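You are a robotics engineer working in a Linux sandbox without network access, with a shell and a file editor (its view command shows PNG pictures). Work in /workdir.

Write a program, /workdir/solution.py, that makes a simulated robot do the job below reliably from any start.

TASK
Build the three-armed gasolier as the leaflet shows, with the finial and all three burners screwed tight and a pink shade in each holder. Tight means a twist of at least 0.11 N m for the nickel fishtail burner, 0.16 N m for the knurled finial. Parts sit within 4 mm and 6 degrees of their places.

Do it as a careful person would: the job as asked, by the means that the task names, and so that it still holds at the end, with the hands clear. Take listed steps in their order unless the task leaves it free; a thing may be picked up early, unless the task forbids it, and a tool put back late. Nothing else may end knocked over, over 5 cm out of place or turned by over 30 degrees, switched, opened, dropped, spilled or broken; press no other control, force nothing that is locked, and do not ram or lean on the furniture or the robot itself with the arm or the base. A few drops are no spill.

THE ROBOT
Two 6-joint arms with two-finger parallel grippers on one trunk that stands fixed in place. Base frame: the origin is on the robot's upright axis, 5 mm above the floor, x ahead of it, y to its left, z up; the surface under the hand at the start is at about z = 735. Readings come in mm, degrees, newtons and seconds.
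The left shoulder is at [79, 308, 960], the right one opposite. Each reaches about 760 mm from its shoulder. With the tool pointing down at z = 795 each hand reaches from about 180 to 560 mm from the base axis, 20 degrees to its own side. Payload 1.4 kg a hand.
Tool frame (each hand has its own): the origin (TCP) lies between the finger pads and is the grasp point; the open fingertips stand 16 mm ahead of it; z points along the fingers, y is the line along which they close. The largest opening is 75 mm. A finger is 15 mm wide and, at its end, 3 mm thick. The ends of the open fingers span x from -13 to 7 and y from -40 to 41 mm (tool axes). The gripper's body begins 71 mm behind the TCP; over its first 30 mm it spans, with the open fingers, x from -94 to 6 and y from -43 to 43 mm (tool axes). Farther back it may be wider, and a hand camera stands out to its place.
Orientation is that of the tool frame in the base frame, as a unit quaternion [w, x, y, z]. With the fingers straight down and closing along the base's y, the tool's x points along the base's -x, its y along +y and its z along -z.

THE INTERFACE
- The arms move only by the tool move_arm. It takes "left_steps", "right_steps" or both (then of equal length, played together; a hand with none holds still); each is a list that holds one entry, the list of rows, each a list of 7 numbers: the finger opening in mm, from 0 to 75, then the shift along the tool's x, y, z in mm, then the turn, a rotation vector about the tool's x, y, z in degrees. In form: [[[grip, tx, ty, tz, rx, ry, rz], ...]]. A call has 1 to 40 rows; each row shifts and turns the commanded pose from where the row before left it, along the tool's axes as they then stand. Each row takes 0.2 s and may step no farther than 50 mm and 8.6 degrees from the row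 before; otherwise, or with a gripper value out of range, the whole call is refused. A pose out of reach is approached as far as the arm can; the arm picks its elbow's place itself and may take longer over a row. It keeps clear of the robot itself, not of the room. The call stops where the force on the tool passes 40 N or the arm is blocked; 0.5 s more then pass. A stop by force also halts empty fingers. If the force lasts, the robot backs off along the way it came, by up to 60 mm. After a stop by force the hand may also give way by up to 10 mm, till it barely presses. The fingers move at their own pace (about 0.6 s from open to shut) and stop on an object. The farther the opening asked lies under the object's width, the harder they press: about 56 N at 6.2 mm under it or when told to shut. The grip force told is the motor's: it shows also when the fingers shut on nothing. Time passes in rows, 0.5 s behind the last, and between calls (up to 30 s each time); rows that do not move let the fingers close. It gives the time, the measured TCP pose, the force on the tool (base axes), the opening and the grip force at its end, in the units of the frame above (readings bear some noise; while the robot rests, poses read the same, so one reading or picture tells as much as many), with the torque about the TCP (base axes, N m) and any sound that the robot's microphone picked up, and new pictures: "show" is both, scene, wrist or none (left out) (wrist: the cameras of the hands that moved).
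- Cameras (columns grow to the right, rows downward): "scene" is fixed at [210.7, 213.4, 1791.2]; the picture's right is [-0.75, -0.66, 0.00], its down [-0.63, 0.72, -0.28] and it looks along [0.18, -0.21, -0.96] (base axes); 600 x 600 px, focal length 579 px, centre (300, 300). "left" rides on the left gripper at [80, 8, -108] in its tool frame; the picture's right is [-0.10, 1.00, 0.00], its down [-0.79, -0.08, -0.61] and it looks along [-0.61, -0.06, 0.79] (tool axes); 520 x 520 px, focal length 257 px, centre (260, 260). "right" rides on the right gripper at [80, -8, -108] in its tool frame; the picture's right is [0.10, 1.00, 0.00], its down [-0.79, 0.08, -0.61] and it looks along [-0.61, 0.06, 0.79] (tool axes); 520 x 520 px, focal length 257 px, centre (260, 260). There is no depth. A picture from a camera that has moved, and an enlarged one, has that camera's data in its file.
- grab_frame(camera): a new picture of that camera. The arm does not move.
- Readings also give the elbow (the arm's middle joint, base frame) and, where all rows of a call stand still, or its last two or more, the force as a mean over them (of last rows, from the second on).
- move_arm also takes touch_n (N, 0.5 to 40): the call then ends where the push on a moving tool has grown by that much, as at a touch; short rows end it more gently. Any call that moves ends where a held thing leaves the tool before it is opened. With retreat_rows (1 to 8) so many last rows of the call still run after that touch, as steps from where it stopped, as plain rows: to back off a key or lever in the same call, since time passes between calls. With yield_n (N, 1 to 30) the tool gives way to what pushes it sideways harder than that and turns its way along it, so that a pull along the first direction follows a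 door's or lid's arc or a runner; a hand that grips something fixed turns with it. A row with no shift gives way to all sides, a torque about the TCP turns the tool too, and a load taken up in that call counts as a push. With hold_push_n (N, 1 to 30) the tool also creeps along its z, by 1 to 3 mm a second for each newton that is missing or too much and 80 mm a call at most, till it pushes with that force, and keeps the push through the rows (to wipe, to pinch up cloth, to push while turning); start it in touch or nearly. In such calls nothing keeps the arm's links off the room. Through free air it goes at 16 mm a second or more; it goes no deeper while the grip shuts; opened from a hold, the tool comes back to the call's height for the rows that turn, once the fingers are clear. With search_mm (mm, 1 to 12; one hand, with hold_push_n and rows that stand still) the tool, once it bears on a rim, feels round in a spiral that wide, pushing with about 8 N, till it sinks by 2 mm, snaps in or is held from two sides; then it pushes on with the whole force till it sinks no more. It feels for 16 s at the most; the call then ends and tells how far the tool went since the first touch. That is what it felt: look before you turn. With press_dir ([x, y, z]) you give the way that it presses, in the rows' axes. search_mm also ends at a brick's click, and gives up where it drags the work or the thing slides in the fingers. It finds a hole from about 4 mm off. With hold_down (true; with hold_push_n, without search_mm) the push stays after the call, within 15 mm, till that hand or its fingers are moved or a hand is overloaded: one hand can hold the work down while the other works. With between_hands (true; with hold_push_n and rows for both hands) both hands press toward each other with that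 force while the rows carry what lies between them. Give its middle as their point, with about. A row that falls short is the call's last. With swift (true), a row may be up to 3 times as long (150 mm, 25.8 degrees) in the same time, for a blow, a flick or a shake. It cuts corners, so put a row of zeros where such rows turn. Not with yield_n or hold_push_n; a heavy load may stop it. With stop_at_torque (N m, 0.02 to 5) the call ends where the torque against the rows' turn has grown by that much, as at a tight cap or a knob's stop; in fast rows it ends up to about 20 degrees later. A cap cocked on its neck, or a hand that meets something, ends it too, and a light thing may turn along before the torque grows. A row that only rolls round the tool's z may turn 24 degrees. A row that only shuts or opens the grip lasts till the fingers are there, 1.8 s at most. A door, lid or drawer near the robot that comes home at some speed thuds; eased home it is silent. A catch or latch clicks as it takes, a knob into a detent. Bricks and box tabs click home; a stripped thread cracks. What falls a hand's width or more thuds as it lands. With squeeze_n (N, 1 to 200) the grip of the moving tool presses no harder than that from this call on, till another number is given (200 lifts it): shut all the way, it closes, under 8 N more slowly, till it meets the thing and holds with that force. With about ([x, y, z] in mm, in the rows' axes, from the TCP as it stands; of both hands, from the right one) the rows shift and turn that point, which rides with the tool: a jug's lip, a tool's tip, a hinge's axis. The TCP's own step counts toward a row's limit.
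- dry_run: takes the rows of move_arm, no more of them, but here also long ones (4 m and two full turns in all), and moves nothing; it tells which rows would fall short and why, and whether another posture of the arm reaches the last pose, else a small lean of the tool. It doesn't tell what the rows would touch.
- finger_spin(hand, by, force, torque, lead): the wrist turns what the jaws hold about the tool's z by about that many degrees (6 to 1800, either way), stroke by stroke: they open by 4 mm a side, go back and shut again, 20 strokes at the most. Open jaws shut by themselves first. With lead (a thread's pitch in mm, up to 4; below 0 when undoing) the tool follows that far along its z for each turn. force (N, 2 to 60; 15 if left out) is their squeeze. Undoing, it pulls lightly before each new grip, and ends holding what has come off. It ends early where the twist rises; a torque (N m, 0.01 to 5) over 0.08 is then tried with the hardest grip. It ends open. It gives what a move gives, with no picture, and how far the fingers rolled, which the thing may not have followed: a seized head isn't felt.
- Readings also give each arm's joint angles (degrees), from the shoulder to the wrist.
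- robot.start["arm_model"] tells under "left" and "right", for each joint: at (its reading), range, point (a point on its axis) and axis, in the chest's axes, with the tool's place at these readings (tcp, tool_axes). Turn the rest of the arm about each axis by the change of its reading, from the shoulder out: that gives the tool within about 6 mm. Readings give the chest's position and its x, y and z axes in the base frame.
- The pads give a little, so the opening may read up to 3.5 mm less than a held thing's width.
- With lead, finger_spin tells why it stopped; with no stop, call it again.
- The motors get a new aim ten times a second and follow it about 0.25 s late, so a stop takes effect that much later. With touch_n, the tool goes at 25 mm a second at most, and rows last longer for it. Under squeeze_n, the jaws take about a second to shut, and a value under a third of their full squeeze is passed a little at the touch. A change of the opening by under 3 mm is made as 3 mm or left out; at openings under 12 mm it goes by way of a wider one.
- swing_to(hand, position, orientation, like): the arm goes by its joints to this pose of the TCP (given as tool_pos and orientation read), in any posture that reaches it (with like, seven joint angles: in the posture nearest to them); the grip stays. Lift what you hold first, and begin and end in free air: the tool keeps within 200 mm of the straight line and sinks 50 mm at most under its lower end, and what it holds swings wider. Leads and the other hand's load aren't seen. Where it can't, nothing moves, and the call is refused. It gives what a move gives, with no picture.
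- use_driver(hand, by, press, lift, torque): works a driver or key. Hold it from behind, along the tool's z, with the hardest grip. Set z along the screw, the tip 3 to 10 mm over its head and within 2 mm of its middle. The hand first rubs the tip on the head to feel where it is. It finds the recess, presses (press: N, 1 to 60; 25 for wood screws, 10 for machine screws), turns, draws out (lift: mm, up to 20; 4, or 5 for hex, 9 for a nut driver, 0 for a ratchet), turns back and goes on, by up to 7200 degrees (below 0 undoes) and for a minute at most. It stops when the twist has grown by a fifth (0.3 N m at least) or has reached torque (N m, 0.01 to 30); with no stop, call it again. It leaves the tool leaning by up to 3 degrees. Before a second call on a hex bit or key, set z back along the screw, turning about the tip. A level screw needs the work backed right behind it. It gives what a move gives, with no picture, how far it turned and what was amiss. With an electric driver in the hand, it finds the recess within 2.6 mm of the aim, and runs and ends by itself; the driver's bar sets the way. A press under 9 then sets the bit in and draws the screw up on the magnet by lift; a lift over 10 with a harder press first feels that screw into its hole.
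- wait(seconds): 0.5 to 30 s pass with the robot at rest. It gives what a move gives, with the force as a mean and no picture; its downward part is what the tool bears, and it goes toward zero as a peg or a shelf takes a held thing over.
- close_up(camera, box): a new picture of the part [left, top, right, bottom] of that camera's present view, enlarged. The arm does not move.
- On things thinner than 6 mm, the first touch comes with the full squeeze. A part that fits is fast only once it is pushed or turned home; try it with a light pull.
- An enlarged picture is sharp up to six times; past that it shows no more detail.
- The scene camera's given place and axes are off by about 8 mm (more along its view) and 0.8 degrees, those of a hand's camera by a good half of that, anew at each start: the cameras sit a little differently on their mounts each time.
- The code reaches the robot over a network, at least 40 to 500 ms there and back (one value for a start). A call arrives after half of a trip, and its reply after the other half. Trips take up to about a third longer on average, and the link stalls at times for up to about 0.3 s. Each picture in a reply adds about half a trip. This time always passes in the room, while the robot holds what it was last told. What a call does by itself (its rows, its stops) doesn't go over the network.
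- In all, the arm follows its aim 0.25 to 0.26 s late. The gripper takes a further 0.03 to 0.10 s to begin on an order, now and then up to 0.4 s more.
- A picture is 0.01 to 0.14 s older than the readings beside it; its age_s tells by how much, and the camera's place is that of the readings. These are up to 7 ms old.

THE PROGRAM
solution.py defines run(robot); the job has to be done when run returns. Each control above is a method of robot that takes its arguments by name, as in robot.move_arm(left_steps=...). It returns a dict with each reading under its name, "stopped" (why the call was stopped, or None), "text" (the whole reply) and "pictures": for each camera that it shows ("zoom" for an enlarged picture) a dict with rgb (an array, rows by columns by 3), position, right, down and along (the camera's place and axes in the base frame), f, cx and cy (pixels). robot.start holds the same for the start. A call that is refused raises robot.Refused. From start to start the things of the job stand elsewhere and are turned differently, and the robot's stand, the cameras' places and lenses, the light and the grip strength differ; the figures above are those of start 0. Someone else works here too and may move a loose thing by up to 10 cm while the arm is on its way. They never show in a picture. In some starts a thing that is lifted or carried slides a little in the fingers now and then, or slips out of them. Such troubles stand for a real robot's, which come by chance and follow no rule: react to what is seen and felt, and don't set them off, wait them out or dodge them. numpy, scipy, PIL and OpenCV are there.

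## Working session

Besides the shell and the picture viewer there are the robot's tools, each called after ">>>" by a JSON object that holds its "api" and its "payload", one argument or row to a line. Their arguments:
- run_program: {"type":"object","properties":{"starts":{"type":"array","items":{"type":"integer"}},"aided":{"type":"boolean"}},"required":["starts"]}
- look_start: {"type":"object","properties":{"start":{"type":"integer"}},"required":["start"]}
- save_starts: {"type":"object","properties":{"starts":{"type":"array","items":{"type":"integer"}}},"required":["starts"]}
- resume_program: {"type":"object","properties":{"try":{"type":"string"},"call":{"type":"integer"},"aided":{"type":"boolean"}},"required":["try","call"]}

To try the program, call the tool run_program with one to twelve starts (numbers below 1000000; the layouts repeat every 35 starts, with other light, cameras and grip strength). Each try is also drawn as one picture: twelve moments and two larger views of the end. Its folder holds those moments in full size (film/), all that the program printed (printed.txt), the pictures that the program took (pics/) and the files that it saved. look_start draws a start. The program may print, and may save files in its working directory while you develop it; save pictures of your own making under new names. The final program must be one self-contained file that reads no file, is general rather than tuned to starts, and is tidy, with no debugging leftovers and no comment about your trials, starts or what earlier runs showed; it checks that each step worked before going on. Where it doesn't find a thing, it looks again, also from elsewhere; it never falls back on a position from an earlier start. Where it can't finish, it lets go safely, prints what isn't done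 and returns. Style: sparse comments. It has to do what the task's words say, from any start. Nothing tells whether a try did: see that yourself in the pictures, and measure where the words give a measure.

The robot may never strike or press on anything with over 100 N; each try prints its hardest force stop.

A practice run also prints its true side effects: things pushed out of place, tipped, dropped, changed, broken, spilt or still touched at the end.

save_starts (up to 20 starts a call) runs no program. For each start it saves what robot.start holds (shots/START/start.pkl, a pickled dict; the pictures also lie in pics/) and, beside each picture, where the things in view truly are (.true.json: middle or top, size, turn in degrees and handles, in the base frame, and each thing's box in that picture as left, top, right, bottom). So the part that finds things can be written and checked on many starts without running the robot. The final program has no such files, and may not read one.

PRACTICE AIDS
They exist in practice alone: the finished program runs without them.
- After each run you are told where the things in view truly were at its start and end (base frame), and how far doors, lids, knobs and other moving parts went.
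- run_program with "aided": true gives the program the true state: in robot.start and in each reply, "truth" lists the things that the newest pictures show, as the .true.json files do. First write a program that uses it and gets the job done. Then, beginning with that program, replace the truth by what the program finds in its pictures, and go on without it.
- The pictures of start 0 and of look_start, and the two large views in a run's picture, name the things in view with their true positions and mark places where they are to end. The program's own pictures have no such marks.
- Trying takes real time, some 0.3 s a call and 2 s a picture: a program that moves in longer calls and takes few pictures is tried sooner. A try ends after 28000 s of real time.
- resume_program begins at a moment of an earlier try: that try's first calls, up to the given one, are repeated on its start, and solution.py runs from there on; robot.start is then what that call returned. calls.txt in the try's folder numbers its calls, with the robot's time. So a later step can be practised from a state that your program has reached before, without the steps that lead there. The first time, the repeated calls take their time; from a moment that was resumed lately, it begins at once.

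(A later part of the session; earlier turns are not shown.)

>>> {"api": "run_program", "payload": {
  "starts": [0,2,4],
  "aided": true
}}

```text
start 0: the program ran to its end; ended at 127 s after 134 calls; force stops 0; side effects: none; picture: runs/005_start0/film.png
truly, at the start (base frame, mm): gasolier stand middle [506.0, 28.0, 802.0], turned -92.0 degrees; scroll arm middle [402.0, 94.0, 761.0], turned 80.0 degrees; pierced glass holder middle [277.0, -170.0, 752.0], turned -116.0 degrees; pink tulip shade middle [356.0, -33.0, 769.0], turned -58.0 degrees; scroll arm middle [417.0, 322.0, 770.0], turned -94.0 degrees; pierced glass holder middle [433.0, -151.0, 752.0], turned 115.0 degrees; pink tulip shade middle [620.0, -269.0, 764.0], turned 89.0 degrees; scroll arm middle [487.0, 318.0, 770.0], turned -94.0 degrees; pierced glass holder middle [300.0, -444.0, 743.0], turned -166.0 degrees; pink tulip shade middle [522.0, -142.0, 779.0], turned 114.0 degrees; bronze hub cover middle [540.0, 227.0, 752.0], turned -167.0 degrees; nickel fishtail burner middle [292.0, 117.0, 745.0], turned 145.0 degrees; nickel fishtail burner middle [388.0, -251.0, 763.0], turned -94.0 degrees; nickel fishtail burner middle [473.0, -54.0, 745.0], turned 167.0 degrees; knurled finial middle [589.0, 120.0, 747.0], turned -179.0 degrees; gasolier glass parts board middle [403.0, -252.0, 740.0], turned -94.0 degrees
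truly, at the end (base frame, mm): gasolier stand middle [506.0, 28.0, 802.0], turned -92.0 degrees; scroll arm middle [402.0, 94.0, 761.0], turned 80.0 degrees; pierced glass holder middle [277.0, -170.0, 752.0], turned -116.0 degrees; pink tulip shade middle [356.0, -33.0, 769.0], turned -58.0 degrees; scroll arm middle [417.0, 322.0, 770.0], turned -94.0 degrees; pierced glass holder middle [433.0, -151.0, 752.0], turned 115.0 degrees; pink tulip shade middle [620.0, -269.0, 764.0], turned 89.0 degrees; scroll arm middle [487.0, 318.0, 770.0], turned -94.0 degrees; pierced glass holder middle [300.0, -444.0, 743.0], turned -166.0 degrees; pink tulip shade middle [522.0, -142.0, 779.0], turned 114.0 degrees; bronze hub cover middle [540.0, 227.0, 752.0], turned -167.0 degrees; nickel fishtail burner middle [292.0, 117.0, 745.0], turned 145.0 degrees; nickel fishtail burner middle [388.0, -251.0, 763.0], turned -94.0 degrees; nickel fishtail burner middle [473.0, -54.0, 745.0], turned 167.0 degrees; knurled finial middle [589.0, 120.0, 747.0], turned -179.0 degrees; gasolier glass parts board middle [403.0, -252.0, 740.0], turned -94.0 degrees
852051 1.1491427421569824
left dp[-5.5  2.   1.4] dr[-0.32  0.44  0.4 ] dq[-0.1  -1.05  0.82  0.44 -0.34  0.43] F[-1.1, 2.2, -0.2] M[-0.04, 0.12, 0.02] t79.0
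pic 0.7022542953491211 1.2077877521514893
left dp[-1.9 -2.9  7.2] dr[-0.41 -0.79 -0.03] dq[ 0.55 -1.02 -0.14  0.24  0.22  0.44] F[3.0, -1.9, 2.7] M[0.08, 0.08, 0.06] t81.8
pic 0.6308791637420654 1.21712327003479
left dp[ 2.2 -0.8  1.1] dr[ 0.25 -0.19  0.32] dq[ 0.36  0.01 -0.19 -0.49  0.44  0.75] F[4.7, -0.6, 1.0] M[0.11, 0.04, 0.11] t85.1
pic 0.7069392204284668 1.191019058227539
left dp[-2.2 -1.  -0.5] dr[-0.39 -0.44 -0.84] dq[-0.08 -0.87  0.86 -0.36 -0.63 -0.88] F[-3.0, -1.9, -2.4] M[-0.04, -0.09, -0.04] t89.1
pic 0.6046547889709473 1.234764814376831
right dp[-3.7  2.7 -0.5] dr[-0.04  0.51  0.09] dq[ 0.13 -0.62  0.92  0.18  0.31 -0.02] F[-4.3, 4.2, -3.9] M[-0.07, -0.01, -0.12] t92.7
pic 0.5917034149169922 1.1908280849456787
right dp[-6.  -2.3  0. ] dr[ 0.2   0.31 -0.86] dq[-0.66 -0.65  0.91  0.05  0.07  0.26] F[-8.7, 3.9, -2.9] M[0.01, 0.06, -0.06] t95.5
pic 0.6692757606506348 1.1831607818603516
right dp[-4.5 -1.3 -2.7] dr[0.16 0.71 0.28] dq[-0.3  -0.33  0.76  0.16 -0.4  -0.4 ] F[-3.8, -0.6, -1.6] M[0.1, 0.09, 0.02] t98.6
pic 0.5907869338989258 1.1692039966583252
right dp[ 3.2  0.4 -2.1] dr[-0.27 -0.01  0.88] dq[ 0.16  0.72 -0.49 -0.38  0.14 -0.64] F[9.7, 0.8, 1.6] M[0.02, 0.03, 0.09] t102.6
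pic 0.6705663204193115 1.230424404144287
right dp[ 2.2 -2.4 -2.8] dr[-0.2   0.11 -0.8 ] dq[-0.36  0.72 -0.29 -0.28  0.26  0.34] F[-0.9, -1.4, -1.3] M[0.03, -0.11, -0.09] t107.7
pic 0.6838171482086182 1.2420845031738281
right dp[-0.2  2.5  0.4] dr[0.34 0.57 1.15] dq[ 0.5   0.53 -0.57  0.64 -0.3  -0.5 ] F[5.4, 0.3, 0.4] M[0.03, 0.04, 0.08] t111.4
pic 0.6190268993377686 1.1612882614135742
right dp[-2.7 -2.4  1.9] dr[ 0.31  0.69 -0.75] dq[-0.4  -0.45  0.02  0.84 -0.44  0.43] F[-0.6, -1.0, -0.9] M[0.0, 0.1, -0.04] t114.6
pic 0.700984001159668 1.137711763381958
right dp[-2.   1.7  5.9] dr[ 0.12 -0.52  0.33] dq[ 0.35 -0.82 -0.14  0.44  0.12  0.04] F[-1.0, -0.9, 1.8] M[0.03, 0.14, -0.03] t117.5
pic 0.6740596294403076 1.2175946235656738
right dp[3.6 1.6 2.3] dr[-0.1  -0.39  0.04] dq[ 0.46  0.21 -0.69 -0.19  0.34  0.45] F[-0.2, 2.2, 0.3] M[-0.06, -0.06, -0.12] t120.9
pic 0.7194182872772217 1.1860768795013428
right dp[-0.8  2.3 -0.2] dr[ 0.39 -0.33  0.84] dq[ 0.22 -0.47  0.46 -0.26 -0.53 -0.58] F[-0.1, -0.2, 0.5] M[0.06, 0.03, 0.1] t125.2
pic 0.5732228755950928 1.1468656063079834
real 100.87345480918884 1799022469.3625267

start 2: the program ran to its end; ended at 100 s after 134 calls; force stops 0; side effects: none; picture: runs/005_start2/film.png
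truly, at the start (base frame, mm): gasolier stand middle [474.0, 169.0, 816.0], turned -83.0 degrees; scroll arm middle [632.0, 523.0, 774.0], turned 115.0 degrees; pierced glass holder middle [607.0, -82.0, 756.0], turned -6.0 degrees; pink tulip shade middle [298.0, -12.0, 792.0], turned -140.0 degrees; scroll arm middle [518.0, 286.0, 774.0], turned -173.0 degrees; pierced glass holder middle [469.0, -298.0, 756.0], turned -96.0 degrees; pink tulip shade middle [613.0, 83.0, 777.0], turned 165.0 degrees; scroll arm middle [445.0, 463.0, 783.0], turned -88.0 degrees; pierced glass holder middle [335.0, -160.0, 765.0], turned -141.0 degrees; pink tulip shade middle [446.0, -202.0, 792.0], turned 164.0 degrees; bronze hub cover middle [250.0, 510.0, 764.0], turned -165.0 degrees; nickel fishtail burner middle [305.0, 128.0, 758.0], turned -174.0 degrees; nickel fishtail burner middle [406.0, -113.0, 776.0], turned -88.0 degrees; nickel fishtail burner middle [415.0, 19.0, 767.0], turned 124.0 degrees; knurled finial middle [312.0, 343.0, 770.0], turned 53.0 degrees; gasolier glass parts board middle [421.0, -113.0, 753.0], turned -88.0 degrees
truly, at the end (base frame, mm): gasolier stand middle [474.0, 169.0, 816.0], turned -83.0 degrees; scroll arm middle [632.0, 523.0, 774.0], turned 115.0 degrees; pierced glass holder middle [607.0, -82.0, 756.0], turned -6.0 degrees; pink tulip shade middle [298.0, -12.0, 792.0], turned -140.0 degrees; scroll arm middle [518.0, 286.0, 774.0], turned -173.0 degrees; pierced glass holder middle [469.0, -298.0, 756.0], turned -96.0 degrees; pink tulip shade middle [613.0, 83.0, 777.0], turned 165.0 degrees; scroll arm middle [445.0, 463.0, 783.0], turned -88.0 degrees; pierced glass holder middle [335.0, -160.0, 765.0], turned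 -141.0 degrees; pink tulip shade middle [446.0, -202.0, 792.0], turned 164.0 degrees; bronze hub cover middle [250.0, 510.0, 764.0], turned -165.0 degrees; nickel fishtail burner middle [305.0, 128.0, 758.0], turned -174.0 degrees; nickel fishtail burner middle [406.0, -113.0, 776.0], turned -88.0 degrees; nickel fishtail burner middle [415.0, 19.0, 767.0], turned 124.0 degrees; knurled finial middle [312.0, 343.0, 770.0], turned 53.0 degrees; gasolier arm parts board middle [400.0, 457.0, 762.0], turned -88.0 degrees
990598201751709 0.9583330154418945
left dp[-0.7  0.9  6.3] dr[ 0.19 -0.4   0.28] dq[ 0.05 -0.62 -0.54  0.94  0.42  0.04] F[1.0, -2.0, 2.9] M[0.03, 0.14, 0.05] t66.2
pic 0.46561312675476074 0.9811806678771973
left dp[4.2 1.  4.1] dr[ 0.44 -0.81  0.28] dq[ 0.06 -0.29 -0.69  0.01  0.54  0.15] F[1.1, -2.3, -0.5] M[0.11, -0.06, 0.12] t68.8
pic 0.5131924152374268 0.8851442337036133
left dp[-2.4 -1.2 -1. ] dr[-0.29 -0.33 -0.6 ] dq[ 0.02 -0.67  0.86 -0.36 -0.43 -0.48] F[-5.8, -0.2, -4.4] M[-0.04, -0.1, -0.08] t72.1
pic 0.48242759704589844 0.8629543781280518
STOP stopped in row 9 (right hand): the arm was blocked (forearm on something outside); the commanded pose is now the measured one
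right dp[-22.8  93.7  23.8] dr[ 9.13  4.08 11.06] dq[10.63 -6.62  3.12 11.48 -6.09  0.08] F[-1.1, 4.2, 1.2] M[0.14, 0.17, 0.0] t75.3
pic 0.6067328453063965 1.002049207687378
right dp[-24.1 103.2  14.8] dr[ 7.53  3.82 10.17] dq[10.24 -7.15  5.11  8.05 -5.23  2.26] F[-8.8, 0.9, -3.7] M[0.02, -0.01, 0.03] t77.1
pic 0.49095726013183594 0.9380407333374023
right dp[-55.3 108.7  35.8] dr[ 7.76  3.7  10.52] dq[12.6  -7.13  0.56  9.16 -6.1   5.7 ] F[-6.0, -1.7, -3.1] M[0.05, -0.01, 0.08] t79.3
pic 0.5375885963439941 0.9755764007568359
right dp[-47.8  96.   38.4] dr[ 7.44  3.17 10.85] dq[13.56 -5.98 -0.59  9.52 -7.46  3.26] F[3.6, 1.0, 0.5] M[-0.01, -0.07, 0.08] t82.2
pic 0.6400389671325684 1.0170061588287354
right dp[-49.7  92.   36.2] dr[7.28 3.86 9.49] dq[13.34 -6.18 -0.59  8.52 -7.44  4.54] F[-3.6, -2.8, -3.8] M[0.02, -0.02, -0.08] t86.5
pic 0.5270638465881348 0.9441630840301514
right dp[-49.2  82.6  45.4] dr[ 7.93  3.56 11.15] dq[15.8  -7.67 -1.77 11.64 -8.4   4.4 ] F[3.6, 0.6, 2.2] M[0.09, 0.05, 0.07] t89.3
pic 0.619652509689331 0.9153449535369873
right dp[-80.6  75.5  66.7] dr[7.63 4.09 9.59] dq[14.9  -4.95 -9.28 12.24 -6.14  7.93] F[-2.8, -5.2, -4.9] M[0.01, 0.06, 0.04] t91.5
pic 0.498305082321167 1.011181354522705
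right dp[-81.7  98.1  68.4] dr[ 8.06  2.87 10.69] dq[15.05 -6.42 -7.34 11.64 -3.58  8.84] F[1.6, 2.5, 3.5] M[-0.06, 0.14, 0.02] t93.3
pic 0.547900915145874 0.9523499011993408
right dp[-65.7  87.7  58.7] dr[ 7.63  2.92 10.19] dq[ 17.16 -12.89   0.41   3.21  -3.76  14.55] F[1.0, 2.6, 2.1] M[-0.04, -0.05, -0.15] t95.8
pic 0.6539509296417236 1.2649669647216797
right dp[-41.8  72.7  39.5] dr[ 7.99  3.06 11.42] dq[12.62 -5.57 -3.84 12.34 -7.73  2.22] F[-0.8, 1.0, -0.5] M[0.04, -0.09, 0.06] t99.1
pic 0.49262309074401855 0.9648127555847168
real 85.74393439292908 1799022454.3770385

start 4: the program ran to its end; ended at 101 s after 134 calls; force stops 0; side effects: none; picture: runs/005_start4/film.png
truly, at the start (base frame, mm): gasolier stand middle [439.0, 176.0, 799.0], turned -89.0 degrees; scroll arm middle [231.0, 556.0, 764.0], turned -98.0 degrees; pierced glass holder middle [233.0, -39.0, 749.0], turned 33.0 degrees; pink tulip shade middle [308.0, 167.0, 767.0], turned 23.0 degrees; scroll arm middle [217.0, 200.0, 758.0], turned -91.0 degrees; pierced glass holder middle [511.0, -316.0, 740.0], turned 29.0 degrees; pink tulip shade middle [463.0, 23.0, 776.0], turned 71.0 degrees; scroll arm middle [409.0, 282.0, 758.0], turned 168.0 degrees; pierced glass holder middle [319.0, 41.0, 745.0], turned -144.0 degrees; pink tulip shade middle [479.0, -95.0, 776.0], turned -118.0 degrees; bronze hub cover middle [433.0, 380.0, 749.0], turned -70.0 degrees; nickel fishtail burner middle [556.0, -202.0, 742.0], turned -144.0 degrees; nickel fishtail burner middle [369.0, -111.0, 760.0], turned -88.0 degrees; nickel fishtail burner middle [506.0, -243.0, 751.0], turned 175.0 degrees; knurled finial middle [372.0, 567.0, 754.0], turned -160.0 degrees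; gasolier glass parts board middle [384.0, -111.0, 737.0], turned -88.0 degrees
truly, at the end (base frame, mm): gasolier stand middle [439.0, 176.0, 799.0], turned -89.0 degrees; scroll arm middle [231.0, 556.0, 764.0], turned -98.0 degrees; pierced glass holder middle [233.0, -39.0, 749.0], turned 33.0 degrees; pink tulip shade middle [308.0, 167.0, 767.0], turned 23.0 degrees; scroll arm middle [217.0, 200.0, 758.0], turned -91.0 degrees; pierced glass holder middle [511.0, -316.0, 740.0], turned 29.0 degrees; pink tulip shade middle [463.0, 23.0, 776.0], turned 71.0 degrees; scroll arm middle [409.0, 282.0, 758.0], turned 168.0 degrees; pierced glass holder middle [319.0, 41.0, 745.0], turned -144.0 degrees; pink tulip shade middle [479.0, -95.0, 776.0], turned -118.0 degrees; bronze hub cover middle [433.0, 380.0, 749.0], turned -70.0 degrees; nickel fishtail burner middle [556.0, -202.0, 742.0], turned -144.0 degrees; nickel fishtail burner middle [369.0, -111.0, 760.0], turned -88.0 degrees; nickel fishtail burner middle [506.0, -243.0, 751.0], turned 175.0 degrees; knurled finial middle [372.0, 567.0, 754.0], turned -160.0 degrees; gasolier arm parts board middle [368.0, 459.0, 746.0], turned -88.0 degrees
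pic 0.6290044784545898 0.9665310382843018
left dp[-2.5 -0.4  7.4] dr[-0.53 -0.5   0.15] dq[ 0.15 -1.22  0.06  0.44  0.02  0.34] F[1.4, -0.5, 3.6] M[0.01, 0.12, 0.01] t66.2
pic 0.516822338104248 0.9805252552032471
left dp[ 4.9 -1.   4.5] dr[ 0.48 -1.03  0.2 ] dq[ 0.46 -0.19 -0.79 -0.39  0.64  0.55] F[0.6, -1.1, 3.7] M[0.1, 0.06, 0.1] t68.8
pic 0.49001383781433105 0.9989001750946045
left dp[-1.  -0.9 -0.9] dr[-0.61 -0.44 -0.86] dq[-0.28 -0.57  0.66 -0.46 -0.83 -0.98] F[-1.1, -1.7, 0.3] M[-0.11, -0.02, -0.08] t72.2
pic 0.48415374755859375 0.8887479305267334
STOP stopped in row 10 (right hand): the arm was blocked (forearm on something outside); the commanded pose is now the measured one
right dp[-22.9  97.1  21.6] dr[10.38  4.46 11.59] dq[10.73 -6.12  3.12 11.88 -7.09 -0.22] F[-0.6, 2.1, 1.5] M[0.18, 0.21, -0.01] t75.7
pic 0.6366665363311768 0.9422450065612793
right dp[-26.  109.5  14.4] dr[ 8.65  3.97 10.63] dq[10.64 -7.45  5.71  8.15 -6.23  2.56] F[0.2, -1.3, -0.1] M[-0.01, 0.06, 0.1] t77.6
pic 0.7746570110321045 0.976780891418457
right dp[-56.4 114.8  39. ] dr[ 8.64  3.78 11.23] dq[13.   -7.13 -0.04  9.56 -7.1   6.  ] F[0.1, 0.2, -0.1] M[-0.03, 0.04, 0.04] t79.9
pic 0.532221794128418 0.9619297981262207
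right dp[-48.3  99.9  41.9] dr[ 8.43  3.15 11.51] dq[13.86 -6.08 -1.19  9.82 -8.46  2.96] F[3.9, 1.8, 2.1] M[-0.02, -0.1, 0.09] t82.8
pic 0.6069722175598145 0.971186637878418
right dp[-49.8  96.3  39.3] dr[8.19 3.82 9.99] dq[13.64 -6.28 -1.19  8.92 -8.34  4.44] F[5.2, 1.1, 0.8] M[-0.03, 0.03, -0.05] t87.1
pic 0.5684058666229248 0.9653358459472656
right dp[-49.   86.4  49.1] dr[ 8.96  3.56 11.26] dq[15.9  -7.67 -2.57 12.24 -9.4   4.4 ] F[5.3, 1.5, 1.7] M[0.06, 0.08, 0.06] t90.1
pic 0.6531074047088623 0.9744360446929932
right dp[-83.3  78.7  69.6] dr[ 8.64  4.28 10.57] dq[15.2  -5.15 -9.48 12.24 -7.04  7.83] F[-3.6, -5.2, -4.9] M[0.04, 0.1, 0.0] t92.4
pic 0.5324878692626953 0.9863231182098389
right dp[-82.4  98.4  73.4] dr[ 9.14  3.17 11.  ] dq[14.65 -6.62 -8.04 12.24 -4.78  9.04] F[-4.1, -1.1, -0.7] M[-0.06, 0.11, 0.0] t94.3
pic 0.6056675910949707 1.0133388042449951
right dp[-65.9  91.8  63.5] dr[ 8.58  3.09 10.24] dq[ 17.56 -12.99   0.01   2.81  -4.36  15.75] F[5.7, 0.7, 3.3] M[-0.04, 0.0, 0.01] t97.0
pic 0.7687873840332031 1.2243807315826416
right dp[-41.7  75.8  41.4] dr[ 8.94  3.05 11.28] dq[12.62 -5.47 -4.34 12.64 -8.63  2.52] F[-2.3, 0.6, -4.0] M[0.04, -0.09, 0.07] t100.2
pic 0.5025660991668701 1.0189552307128906
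real 87.02209901809692 1799022455.51952
```

```bash
cd /workdir; ls runs; for d in runs/00[4-9]*; do head -2 $d/printed.txt; tail -1 $d/printed.txt; done; sed -n 3,80p runs/*5_start0/printed.txt | cut -c1-170
```

```text
003_start0
005_start0
005_start2
005_start4
2 1799022368.4890707
170.8017561497054 GFLOPS
real 100.87345480918884 1799022469.3625267
2 1799022368.6331034
213.2335536349771 GFLOPS
real 85.74393439292908 1799022454.3770385
2 1799022368.4974196
196.9145251495003 GFLOPS
real 87.02209901809692 1799022455.51952
zero dp[-0.1  0.1  0. ] dr[0. 0. 0.] dq[-0.06  0.02  0.05  0.05 -0.12 -0.08] F[-0.2, -0.5, 0.2] M[-0.01, 0.01, 0.01] t1.0
zero dp[-0.1  0.1  0. ] dr[0. 0. 0.] dq[-0.06  0.02  0.05  0.05 -0.12 -0.08] F[1.3, -0.3, -0.5] M[-0.01, -0.01, -0.03] t2.0
zero dp[-0.1  0.1  0. ] dr[0. 0. 0.] dq[-0.06  0.02  0.05  0.05 -0.12 -0.08] F[0.5, -0.7, 0.6] M[0.0, -0.03, 0.02] t3.0
clock: 3.0
left_tool_pos: [294.9, 413.9, 970.4]
left_orientation: [0.0, -0.002, 1.0, 0.003]
left_wrist_force: [0.5, -0.7, 0.6]
left_mean force: [0.11, 0.01, 0.12]
left_wrist_torque: [0.0, -0.03, 0.02]
left_width: 74.9
left_finger_force: 0.1
left_joint angles: [-22.1, 6.3, 0.0, 100.2, 73.5, 90.2, -21.9]
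left_elbow: [105.1, 318.0, 1222.0]
right_tool_pos: [324.2, -227.8, 971.8]
right_orientation: [0.006, 0.001, 1.0, 0.005]
right_wrist_force: [0.0, 0.2, -0.3]
right_mean force: [0.1, -0.13, 0.04]
right_wrist_torque: [-0.01, 0.0, -0.02]
right_width: 74.9
right_finger_force: 0.0
right_joint angles: [13.0, 8.9, 0.0, 96.7, 73.6, 89.6, 13.0]
right_elbow: [119.1, -285.9, 1221.0]
left joints allow a turn about the tool's z of: [100.0, -150.0]
chest position: [0.1, 0.1, 959.8]
chest axes: [[1.0, 0.0, 0.0], [0.0, 1.0, 0.0], [0.0, 0.0, 1.0]]
far dp[-4.4  1.3  0.3] dr[-0.    0.23 -0.  ] dq[-0.28 -0.76  1.15 -0.19  0.1  -0.28] F[-8.2, 0.3, -1.8] M[0.0, -0.01, -0.06] t4.6
zero dp[-4.2  1.3  0. ] dr[-0.    0.23 -0.  ] dq[-0.18 -0.76  1.15 -0.29  0.1  -0.28] F[-5.1, 0.8, -0.8] M[0.01, 0.02, -0.09] t5.6
zero dp[-4.2  1.3  0. ] dr[-0.    0.23 -0.  ] dq[-0.18 -0.76  1.15 -0.29  0.1  -0.28] F[-5.9, -0.7, -0.6] M[-0.02, 0.01, -0.01] t6.7
0 1 dp[-2.6  1.5  0.4] dr[ 0.11 -0.11  0.  ] dq[-0.3  -0.68  0.88 -0.4   0.1  -0.3 ] F[-4.8, -0.1, -0.1] M[-0.03, -0.01, -0.06] t7.6
0 1 dp[-2.2  1.7  0.8] dr[ 0.11 -0.34  0.  ] dq[-0.32 -0.7   0.9  -0.41  0.1  -0.32] F[-5.6, -0.2, -1.4] M[-0.01, -0.02, -0.04] t8.7
0 1 dp[-1.3  2.   1.1] dr[ 0.   -0.34  0.  ] dq[-0.34 -0.61  0.63 -0.42  0.   -0.34] F[-5.3, -0.7, -0.6] M[0.12, 0.0, -0.02] t9.9
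0 1 dp[-2.1  1.9  0.6] dr[ 0.   -0.34  0.  ] dq[-0.36 -0.73  0.86 -0.43  0.   -0.36] F[-5.3, -0.2, -0.5] M[0.03, -0.04, -0.04] t11.0
0 1 dp[-2.   2.   1.1] dr[ 0.   -0.46  0.  ] dq[-0.38 -0.75  0.89 -0.44  0.   -0.38] F[-5.5, -0.2, -0.4] M[0.04, -0.04, -0.05] t12.0
0 -1 dp[-1.   2.   1.1] dr[ 0.   -0.46  0.  ] dq[-0.36 -0.53  0.56 -0.33  0.   -0.36] F[-5.8, 0.1, -1.7] M[0.04, -0.04, -0.02] t13.0
0 -1 dp[0.1 1.9 1.2] dr[ 0.   -0.46  0.  ] dq[-0.24 -0.31  0.23 -0.22  0.   -0.34] F[-2.6, 0.5, 0.0] M[0.07, -0.04, -0.03] t14.0
0 -1 dp[1.1 2.1 1.2] dr[ 0.   -0.46  0.  ] dq[-0.32 -0.1  -0.1  -0.11  0.   -0.32] F[-2.5, 0.2, -0.3] M[0.02, -0.03, -0.02] t15.0
0 -1 dp[2.1 2.  1.3] dr[ 0.   -0.46  0.  ] dq[-0.2   0.02 -0.42  0.    0.   -0.3 ] F[-0.1, 0.3, -0.2] M[0.02, -0.01, -0.04] t16.0
0 -1 dp[2.5 1.9 0.9] dr[ 0.   -0.34  0.  ] dq[-0.28  0.24 -0.65  0.11  0.   -0.28] F[3.2, 1.1, 1.6] M[0.04, -0.01, -0.05] t17.0
0 -1 dp[2.1 1.7 0.1] dr[0. 0. 0.] dq[-0.26  0.46 -0.77  0.22  0.   -0.26] F[4.8, 1.6, 0.0] M[0.03, -0.03, -0.01] t18.0
0 -1 dp[ 0.5  1.7 -1.5] dr[-0.11  0.46  0.  ] dq[-0.24  0.67 -0.59  0.32  0.   -0.24] F[4.6, 1.3, 0.1] M[0.01, 0.01, -0.01] t19.0
0 -1 dp[-0.5  1.2 -2.7] dr[-0.11  0.8   0.  ] dq[-0.22  0.79 -0.41  0.32  0.   -0.22] F[4.7, 1.4, 0.9] M[0.02, 0.02, -0.03] t20.1
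0 -1 dp[ 0.   1.2 -3.1] dr[-0.11  0.92  0.  ] dq[-0.2   1.01 -0.63  0.43  0.   -0.2 ] F[5.1, 1.3, -0.7] M[0.04, 0.05, 0.01] t21.0
0 -1 dp[ 0.1  1.3 -3.2] dr[-0.11  0.92  0.  ] dq[-0.18  1.12 -0.75  0.53  0.   -0.18] F[6.5, 0.5, 0.6] M[-0.02, 0.04, -0.02] t22.0
0 5 dp[-2.8  1.4 -1.4] dr[-0.11  0.46  0.  ] dq[-0.28 -0.06  0.45  0.11  0.   -0.28] F[-4.0, 0.3, -1.5] M[0.03, 0.01, -0.01] t23.1
1 1 dp[-2.7  0.9 -1.5] dr[-0.11  0.34  0.  ] dq[-0.23 -0.09  0.49 -0.    0.   -0.13] F[-3.0, -0.2, -0.7] M[0.01, -0.01, -0.01] t24.2
1 1 dp[-2.8  0.4 -1.5] dr[-0.11  0.34  0.11] dq[-0.09 -0.12  0.54 -0.02  0.    0.01] F[-3.2, -0.7, -1.2] M[0.04, -0.01, 0.02] t25.2
1 1 dp[-1.7  0.4 -0.5] dr[-0.    0.23  0.23] dq[-0.14 -0.15  0.38 -0.03  0.    0.06] F[0.4, -1.1, -0.6] M[0.01, 0.02, 0.07] t26.2
1 1 dp[-1.8 -0.6 -0.5] dr[-0.    0.23  0.23] dq[ 0.   -0.18  0.43 -0.05  0.    0.2 ] F[-3.2, -0.7, -1.6] M[0.02, -0.01, 0.04] t27.3
1 1 dp[-1.5 -1.4 -0.7] dr[-0.    0.23  0.11] dq[ 0.15 -0.21  0.47 -0.16  0.    0.25] F[-0.1, -1.7, 1.1] M[0.01, 0.01, 0.07] t28.3
1 -1 dp[-1.4 -0.6 -0.3] dr[-0.    0.23  0.11] dq[ 0.   -0.18  0.33 -0.05  0.    0.2 ] F[-3.2, -0.6, -1.1] M[0.05, -0.08, 0.06] t29.3
1 -1 dp[-1.4  0.2 -0.3] dr[-0.    0.23  0.11] dq[-0.04 -0.15  0.28 -0.03  0.    0.06] F[-3.2, -0.6, 0.1] M[0.03, -0.04, 0.03] t30.3
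1 -1 dp[-0.9  0.  -0.3] dr[-0.    0.11 -0.  ] dq[ 0.01 -0.12  0.24 -0.02  0.   -0.09] F[-0.6, 0.6, 0.1] M[0.02, 0.02, -0.02] t31.4
1 -1 dp[-1.2  0.8 -0.2] dr[-0.    0.23 -0.  ] dq[-0.13 -0.09  0.19  0.1   0.   -0.23] F[-3.2, -0.1, -0.7] M[0.07, -0.03, 0.03] t32.4
1 -1 dp[-1.   1.5 -0.1] dr[-0.    0.11 -0.11] dq[-0.28 -0.06  0.15  0.01  0.   -0.28] F[-0.1, 1.1, -0.4] M[0.02, -0.01, -0.02] t33.5
1 -1 dp[-1.3  2.4 -0.1] dr[-0.    0.11 -0.11] dq[-0.43 -0.03  0.11  0.02  0.   -0.43] F[-1.3, 0.4, -1.1] M[0.03, -0.01, -0.05] t34.5
1 -1 dp[-0.9  2.9 -0.2] dr[-0.    0.11 -0.11] dq[-0.47 -0.01  0.07  0.04  0.   -0.57] F[-0.2, 0.8, 0.2] M[0.03, 0.0, -0.09] t35.5
1 -1 dp[-0.9  3.2 -0.1] dr[-0.    0.11 -0.11] dq[-0.42  0.02  0.03  0.05  0.   -0.62] F[-0.4, 1.0, -0.4] M[0.04, -0.04, -0.04] t36.5
1 -1 dp[-0.8  3.5 -0.1] dr[-0.    0.11 -0.11] dq[-0.47  0.05 -0.01  0.06  0.   -0.67] F[-0.5, 0.4, 0.3] M[0.04, -0.01, -0.05] t37.6
1 -1 dp[-0.7  3.  -0.1] dr[ 0.    0.11 -0.23] dq[-0.42  0.07 -0.05  0.07  0.   -0.62] F[1.4, 0.2, -0.1] M[0.03, 0.01, -0.07] t38.6
1 5 dp[-1.3  0.  -0.4] dr[-0.    0.23  0.11] dq[-0.08  0.04  0.15  0.11  0.    0.02] F[-6.0, -2.2, -2.4] M[0.03, -0.07, 0.06] t39.6
2 1 dp[-1.1 -0.4 -1.4] dr[-0.    0.23 -0.  ] dq[ 0.02 -0.01  0.31 -0.2   0.    0.02] F[-1.7, -1.2, -0.7] M[0.01, -0.01, 0.01] t40.6
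2 1 dp[-1.2 -0.3 -1.9] dr[-0.    0.23  0.11] dq[ 0.02  0.03  0.37 -0.21  0.    0.02] F[-1.8, -1.2, -1.2] M[-0.01, -0.04, 0.03] t41.7
2 1 dp[-1.2 -0.3 -2.1] dr[-0.    0.34 -0.  ] dq[ 0.02  0.08  0.34 -0.22  0.    0.02] F[-2.9, -0.8, -0.9] M[0.03, -0.03, -0.01] t42.6
2 1 dp[-1.4 -0.4 -2.7] dr[-0.11  0.34  0.  ] dq[ 0.02  0.13  0.5  -0.23  0.    0.02] F[-3.0, 0.0, -1.5] M[0.01, -0.03, 0.02] t43.7
2 1 dp[-1.7 -0.3 -2.3] dr[-0.11  0.46  0.11] dq[ 0.02  0.17  0.37 -0.14  0.    0.02] F[-3.1, -0.4, -1.2] M[0.04, -0.02, 0.0] t44.7
2 -1 dp[-1.1 -0.2 -1.6] dr[-0.11  0.34  0.11] dq[0.02 0.13 0.2  0.07 0.   0.02] F[-1.5, -0.5, -1.6] M[0.03, 0.02, 0.02] t45.7
2 -1 dp[-0.9 -0.1 -0.6] dr[-0.    0.34  0.11] dq[-0.08  0.08  0.04  0.18  0.    0.02] F[-0.3, -0.2, 0.1] M[0.06, 0.0, 0.01] t46.8
2 -1 dp[-0.9  0.   0.3] dr[-0.    0.34  0.11] dq[-0.08  0.03 -0.13  0.39  0.    0.02] F[0.4, -0.2, -0.4] M[0.02, 0.05, 0.03] t47.8
2 -1 dp[-0.6  0.   1.1] dr[-0.    0.23  0.11] dq[-0.08 -0.01 -0.29  0.5   0.    0.02] F[-1.8, -2.0, 0.3] M[0.01, 0.03, 0.05] t48.8
2 -1 dp[-0.2  0.3  2.2] dr[-0.    0.11  0.11] dq[-0.08 -0.06 -0.45  0.61  0.    0.02] F[-0.1, -0.1, 0.4] M[0.03, 0.07, 0.0] t49.8
2 -1 dp[0.5 0.  2.9] dr[ 0.   -0.11  0.11] dq[ 0.02 -0.11 -0.51  0.62  0.    0.02] F[1.7, -0.7, 0.7] M[0.04, 0.04, 0.02] t50.8
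2 -1 dp[0.7 0.2 3.8] dr[ 0.   -0.11  0.11] dq[-0.08 -0.16 -0.67  0.73  0.    0.02] F[2.6, 0.0, 0.7] M[0.06, 0.06, 0.05] t51.8
2 -1 dp[0.4 0.4 2.9] dr[ 0.   -0.11  0.11] dq[-0.08 -0.21 -0.43  0.53  0.    0.02] F[1.2, 0.1, 2.0] M[0.01, 0.09, 0.03] t52.8
2 -1 dp[0.4 0.3 4. ] dr[ 0.   -0.11  0.11] dq[-0.08 -0.26 -0.68  0.74  0.    0.02] F[1.4, 0.6, 0.4] M[-0.01, 0.09, 0.02] t53.8
2 -1 dp[0.1 0.3 3.6] dr[ 0.   -0.23  0.11] dq[ 0.02 -0.31 -0.44  0.55  0.    0.02] F[2.6, -0.7, 1.6] M[0.05, 0.05, 0.02] t54.8
2 5 dp[-1.4 -0.1 -0.8] dr[-0.    0.23  0.11] dq[ 0.02 -0.06  0.35 -0.09  0.    0.02] F[-1.8, -0.2, -0.5] M[0.04, -0.03, 0.03] t55.8
real 35.05009841918945
left dp[ 0.4  0.8 -1.4] dr[ 0.02  0.75 -0.55] dq[ 0.13  0.78 -0.58  0.48  0.41 -0.42] F[7.2, 4.0, 2.0] M[0.02, 0.06, -0.04] t57.4
```

```bash
cd /workdir; cat > mont.py <<'EOF'
import sys,numpy as np,cv2
def mont(files,out='tmp/m.png',cols=3,size=520,labels=None):
    ims=[]
    for i,f in enumerate(files):
        im=cv2.imread(f) if isinstance(f,str) else np.ascontiguousarray(f[...,::-1])
        im=cv2.resize(im,(size,size),interpolation=cv2.INTER_AREA if im.shape[0]>size else cv2.INTER_LINEAR)
        t=labels[i] if labels else (f.split('/')[-1][:-4] if isinstance(f,str) else str(i))
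        cv2.putText(im,t,(3,14),0,0.45,(0,0,0),3);cv2.putText(im,t,(3,14),0,0.45,(0,255,255),1); ims.append(im)
    while len(ims)%cols: ims.append(np.zeros_like(ims[0]))
    cv2.imwrite(out,np.vstack([np.hstack(ims[i:i+cols]) for i in range(0,len(ims),cols)]))
if __name__=='__main__':
    mont(sys.argv[3:],cols=int(sys.argv[1]),size=int(sys.argv[2]))
EOF
ls runs/005_start2/pics/*.png | sed -n '1,8p;33,38p'; python3 mont.py 3 520 runs/005_start2/pics/031_right.png runs/005_start2/film/08* runs/005_start4/pics/025_left.png shots/30/pics/000_scene.png shots/31/pics/000_scene.png shots/34/pics/000_scene.png
```

```text
runs/005_start2/pics/000_left.png
runs/005_start2/pics/000_right.png
runs/005_start2/pics/000_scene.png
runs/005_start2/pics/065_left.png
runs/005_start2/pics/066_zoom.png
runs/005_start2/pics/067_zoom.png
runs/005_start2/pics/069_left.png
runs/005_start2/pics/070_zoom.png
runs/005_start2/pics/107_zoom.png
runs/005_start2/pics/110_right.png
runs/005_start2/pics/111_zoom.png
runs/005_start2/pics/112_zoom.png
runs/005_start2/pics/114_right.png
runs/005_start2/pics/115_zoom.png[ WARN:0@0.007] global loadsave.cpp:275 findDecoder imread_('runs/005_start2/pics/031_right.png'): can't open/read file: check file path/integrity
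Traceback (most recent call last):
  File "/workdir/mont.py", line 12, in <module>
    mont(sys.argv[3:],cols=int(sys.argv[1]),size=int(sys.argv[2]))
    ~~~~^^^^^^^^^^^^^^^^^^^^^^^^^^^^^^^^^^^^^^^^^^^^^^^^^^^^^^^^^^
  File "/workdir/mont.py", line 6, in mont
    im=cv2.resize(im,(size,size),interpolation=cv2.INTER_AREA if im.shape[0]>size else cv2.INTER_LINEAR)
                                                                 ^^^^^^^^
AttributeError: 'NoneType' object has no attribute 'shape'
```

View /workdir/tmp/m.png

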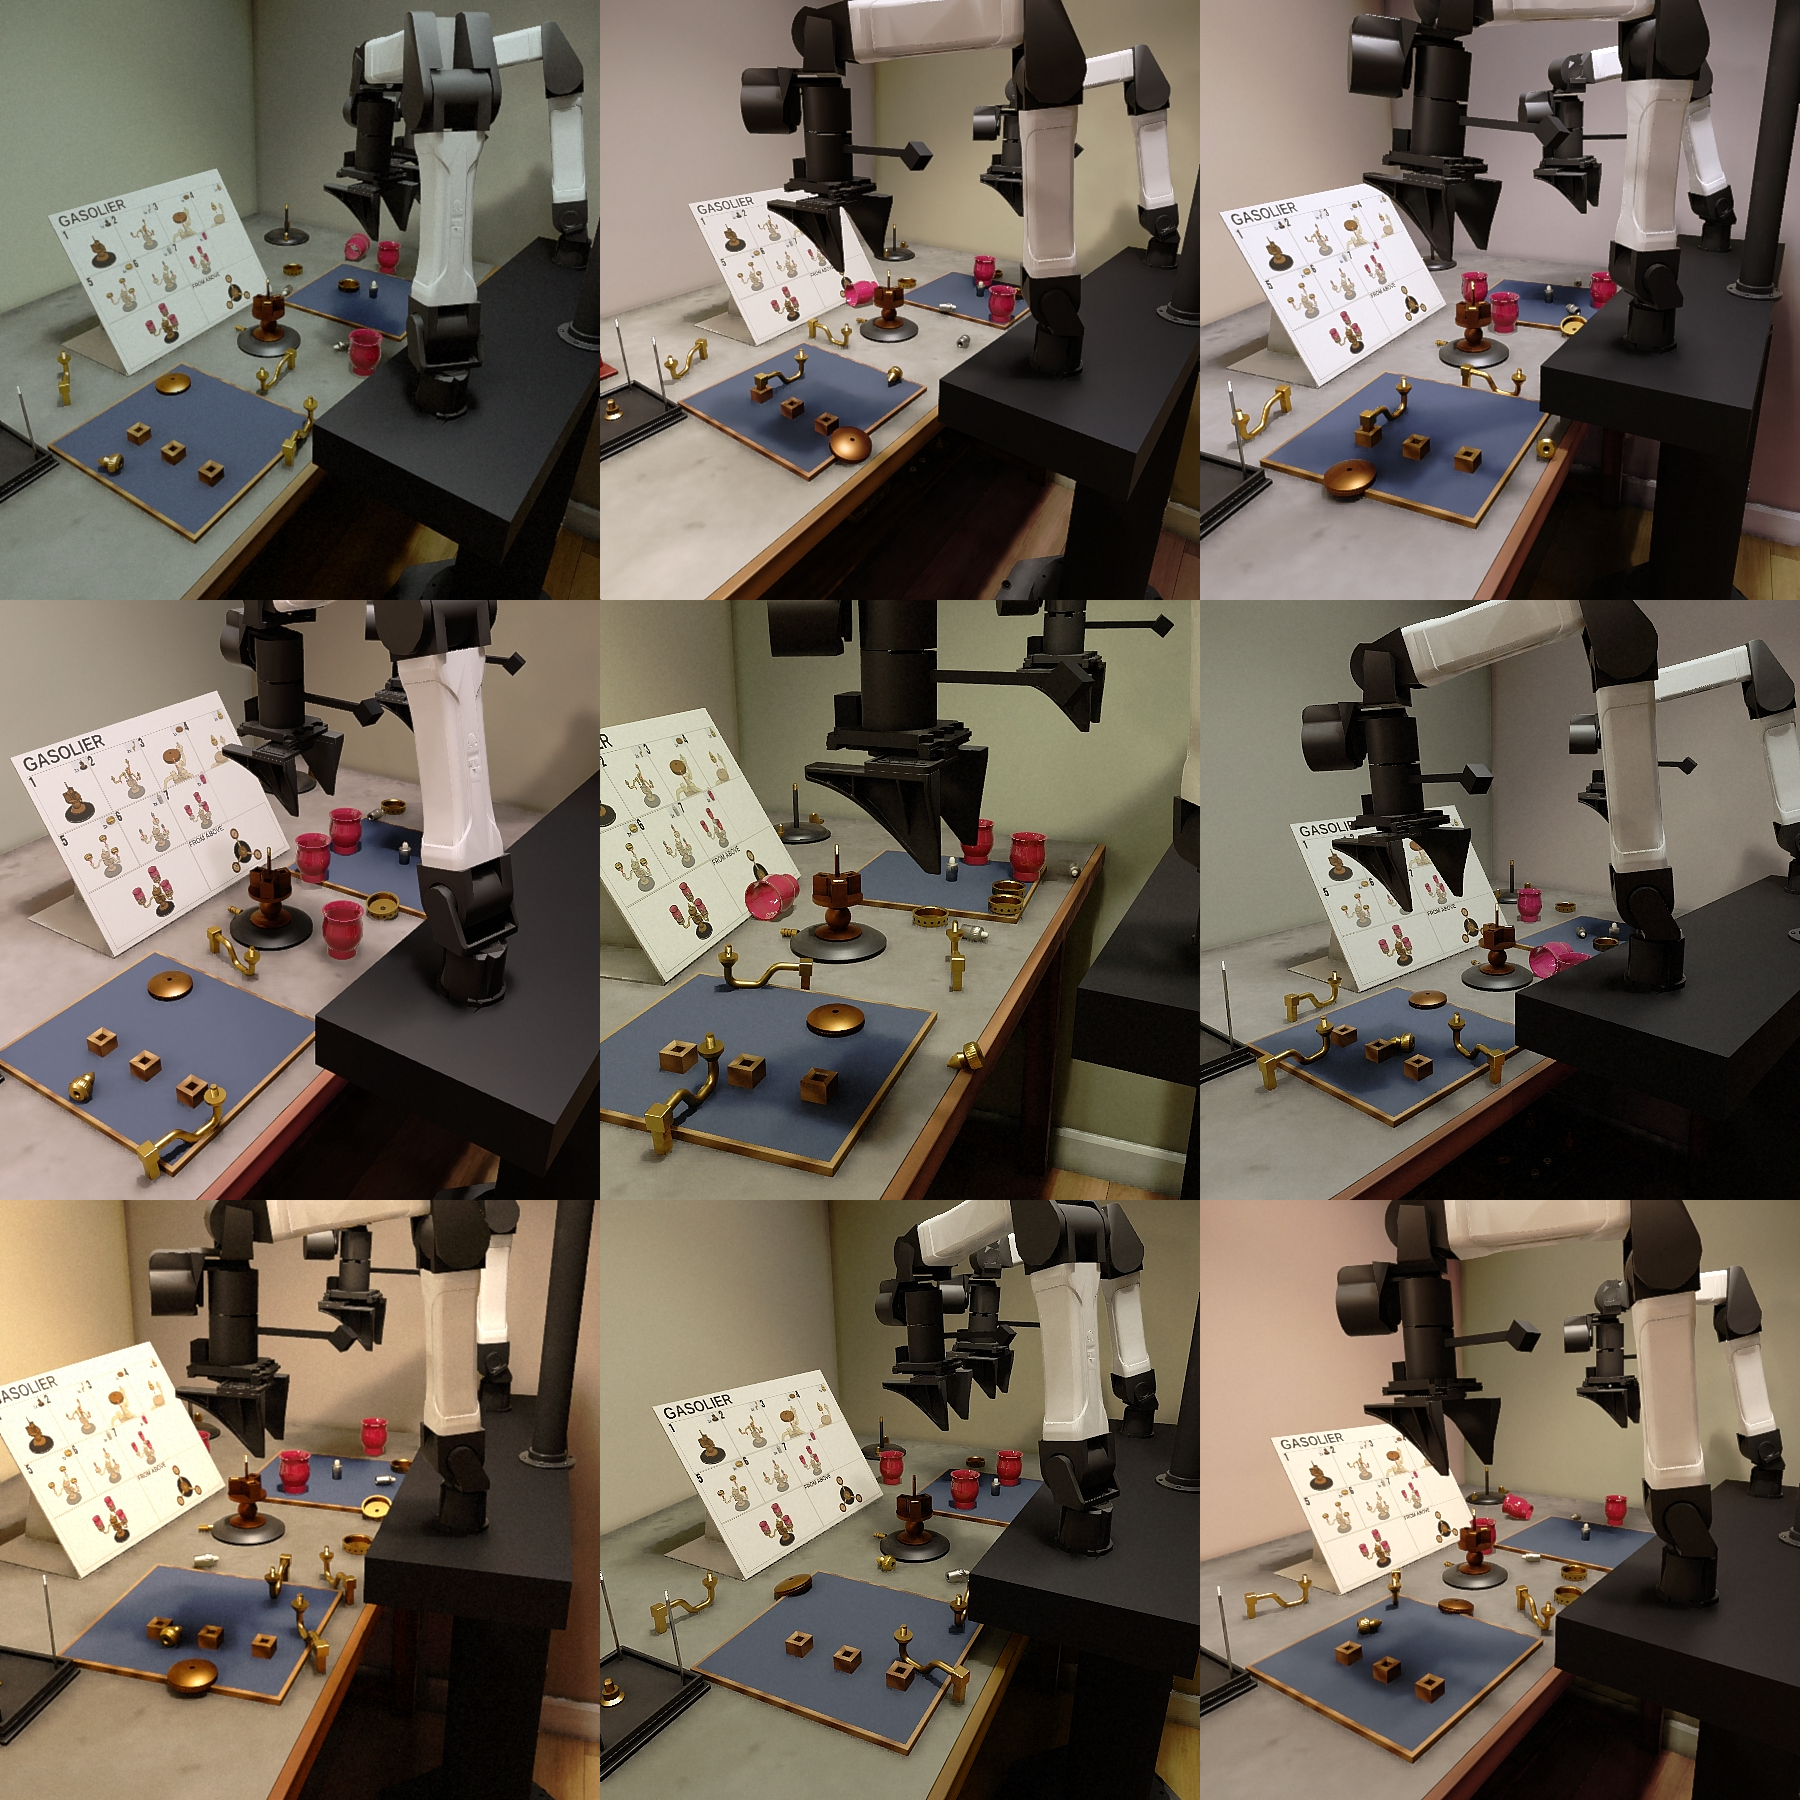

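```bash
cd /workdir; rm tmp/m.png; python3 mont.py 3 480 runs/005_start2/pics/105_right.png runs/005_start2/pics/110_right.png runs/005_start0/pics/109_right.png runs/005_start0/pics/069_left.png shots/31/pics/000_scene.png shots/34/pics/000_scene.png
```

```text
[ WARN:0@0.006] global loadsave.cpp:275 findDecoder imread_('runs/005_start2/pics/105_right.png'): can't open/read file: check file path/integrity
Traceback (most recent call last):
  File "/workdir/mont.py", line 12, in <module>
    mont(sys.argv[3:],cols=int(sys.argv[1]),size=int(sys.argv[2]))
    ~~~~^^^^^^^^^^^^^^^^^^^^^^^^^^^^^^^^^^^^^^^^^^^^^^^^^^^^^^^^^^
  File "/workdir/mont.py", line 6, in mont
    im=cv2.resize(im,(size,size),interpolation=cv2.INTER_AREA if im.shape[0]>size else cv2.INTER_LINEAR)
                                                                 ^^^^^^^^
AttributeError: 'NoneType' object has no attribute 'shape'
```

View /workdir/tmp/m.png

```text
The path /workdir/tmp/m.png does not exist. Please provide a valid path.
```

```bash
cd /workdir; A=(runs/005_start2/pics/*_right.png); B=(runs/005_start0/pics/*_right.png); python3 mont.py 3 480 ${A[1]} ${A[2]} ${B[2]} runs/005_start0/pics/069_left.png shots/31/pics/000_scene.png shots/34/pics/000_scene.png
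```

```text
[ WARN:0@0.037] global loadsave.cpp:275 findDecoder imread_('runs/005_start0/pics/069_left.png'): can't open/read file: check file path/integrity
Traceback (most recent call last):
  File "/workdir/mont.py", line 12, in <module>
    mont(sys.argv[3:],cols=int(sys.argv[1]),size=int(sys.argv[2]))
    ~~~~^^^^^^^^^^^^^^^^^^^^^^^^^^^^^^^^^^^^^^^^^^^^^^^^^^^^^^^^^^
  File "/workdir/mont.py", line 6, in mont
    im=cv2.resize(im,(size,size),interpolation=cv2.INTER_AREA if im.shape[0]>size else cv2.INTER_LINEAR)
                                                                 ^^^^^^^^
AttributeError: 'NoneType' object has no attribute 'shape'
```

View /workdir/tmp/m.png

```text
The path /workdir/tmp/m.png does not exist. Please provide a valid path.
```

```bash
cd /workdir; A=(runs/005_start2/pics/*_right.png); B=(runs/005_start0/pics/*_right.png); C=(runs/005_start0/pics/*_left.png); python3 mont.py 3 480 ${A[1]} ${A[2]} ${B[2]} ${C[2]} shots/31/pics/000_scene.png shots/34/pics/000_scene.png; ls runs/005_start0/pics/*.png | wc -l; ls runs/005_start0/pics/*.png | xargs -n1 basename | head -14 | xargs; sed -n 53,64p runs/005_start0/calls.txt | xargs; ls runs/005_start0
```

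```text
63
000_left.png 000_right.png 000_scene.png 067_left.png 068_zoom.png 069_zoom.png 071_left.png 072_zoom.png 073_zoom.png 076_left.png 077_zoom.png 078_zoom.png 080_left.png 081_zoom.png
53 54.8 s move_arm 54 55.8 s move_arm 55 57.4 s move_arm 56 57.8 s grab_frame 57 58.2 s close_up 58 58.7 s close_up 59 60.2 s move_arm 60 60.5 s grab_frame 61 61.0 s close_up 62 61.4 s close_up 63 63.4 s move_arm 64 63.7 s grab_frame
calls.txt
film
film.png
log.pkl
pics
printed.txt
solution.pyxargs: basename: terminated by signal 13
```

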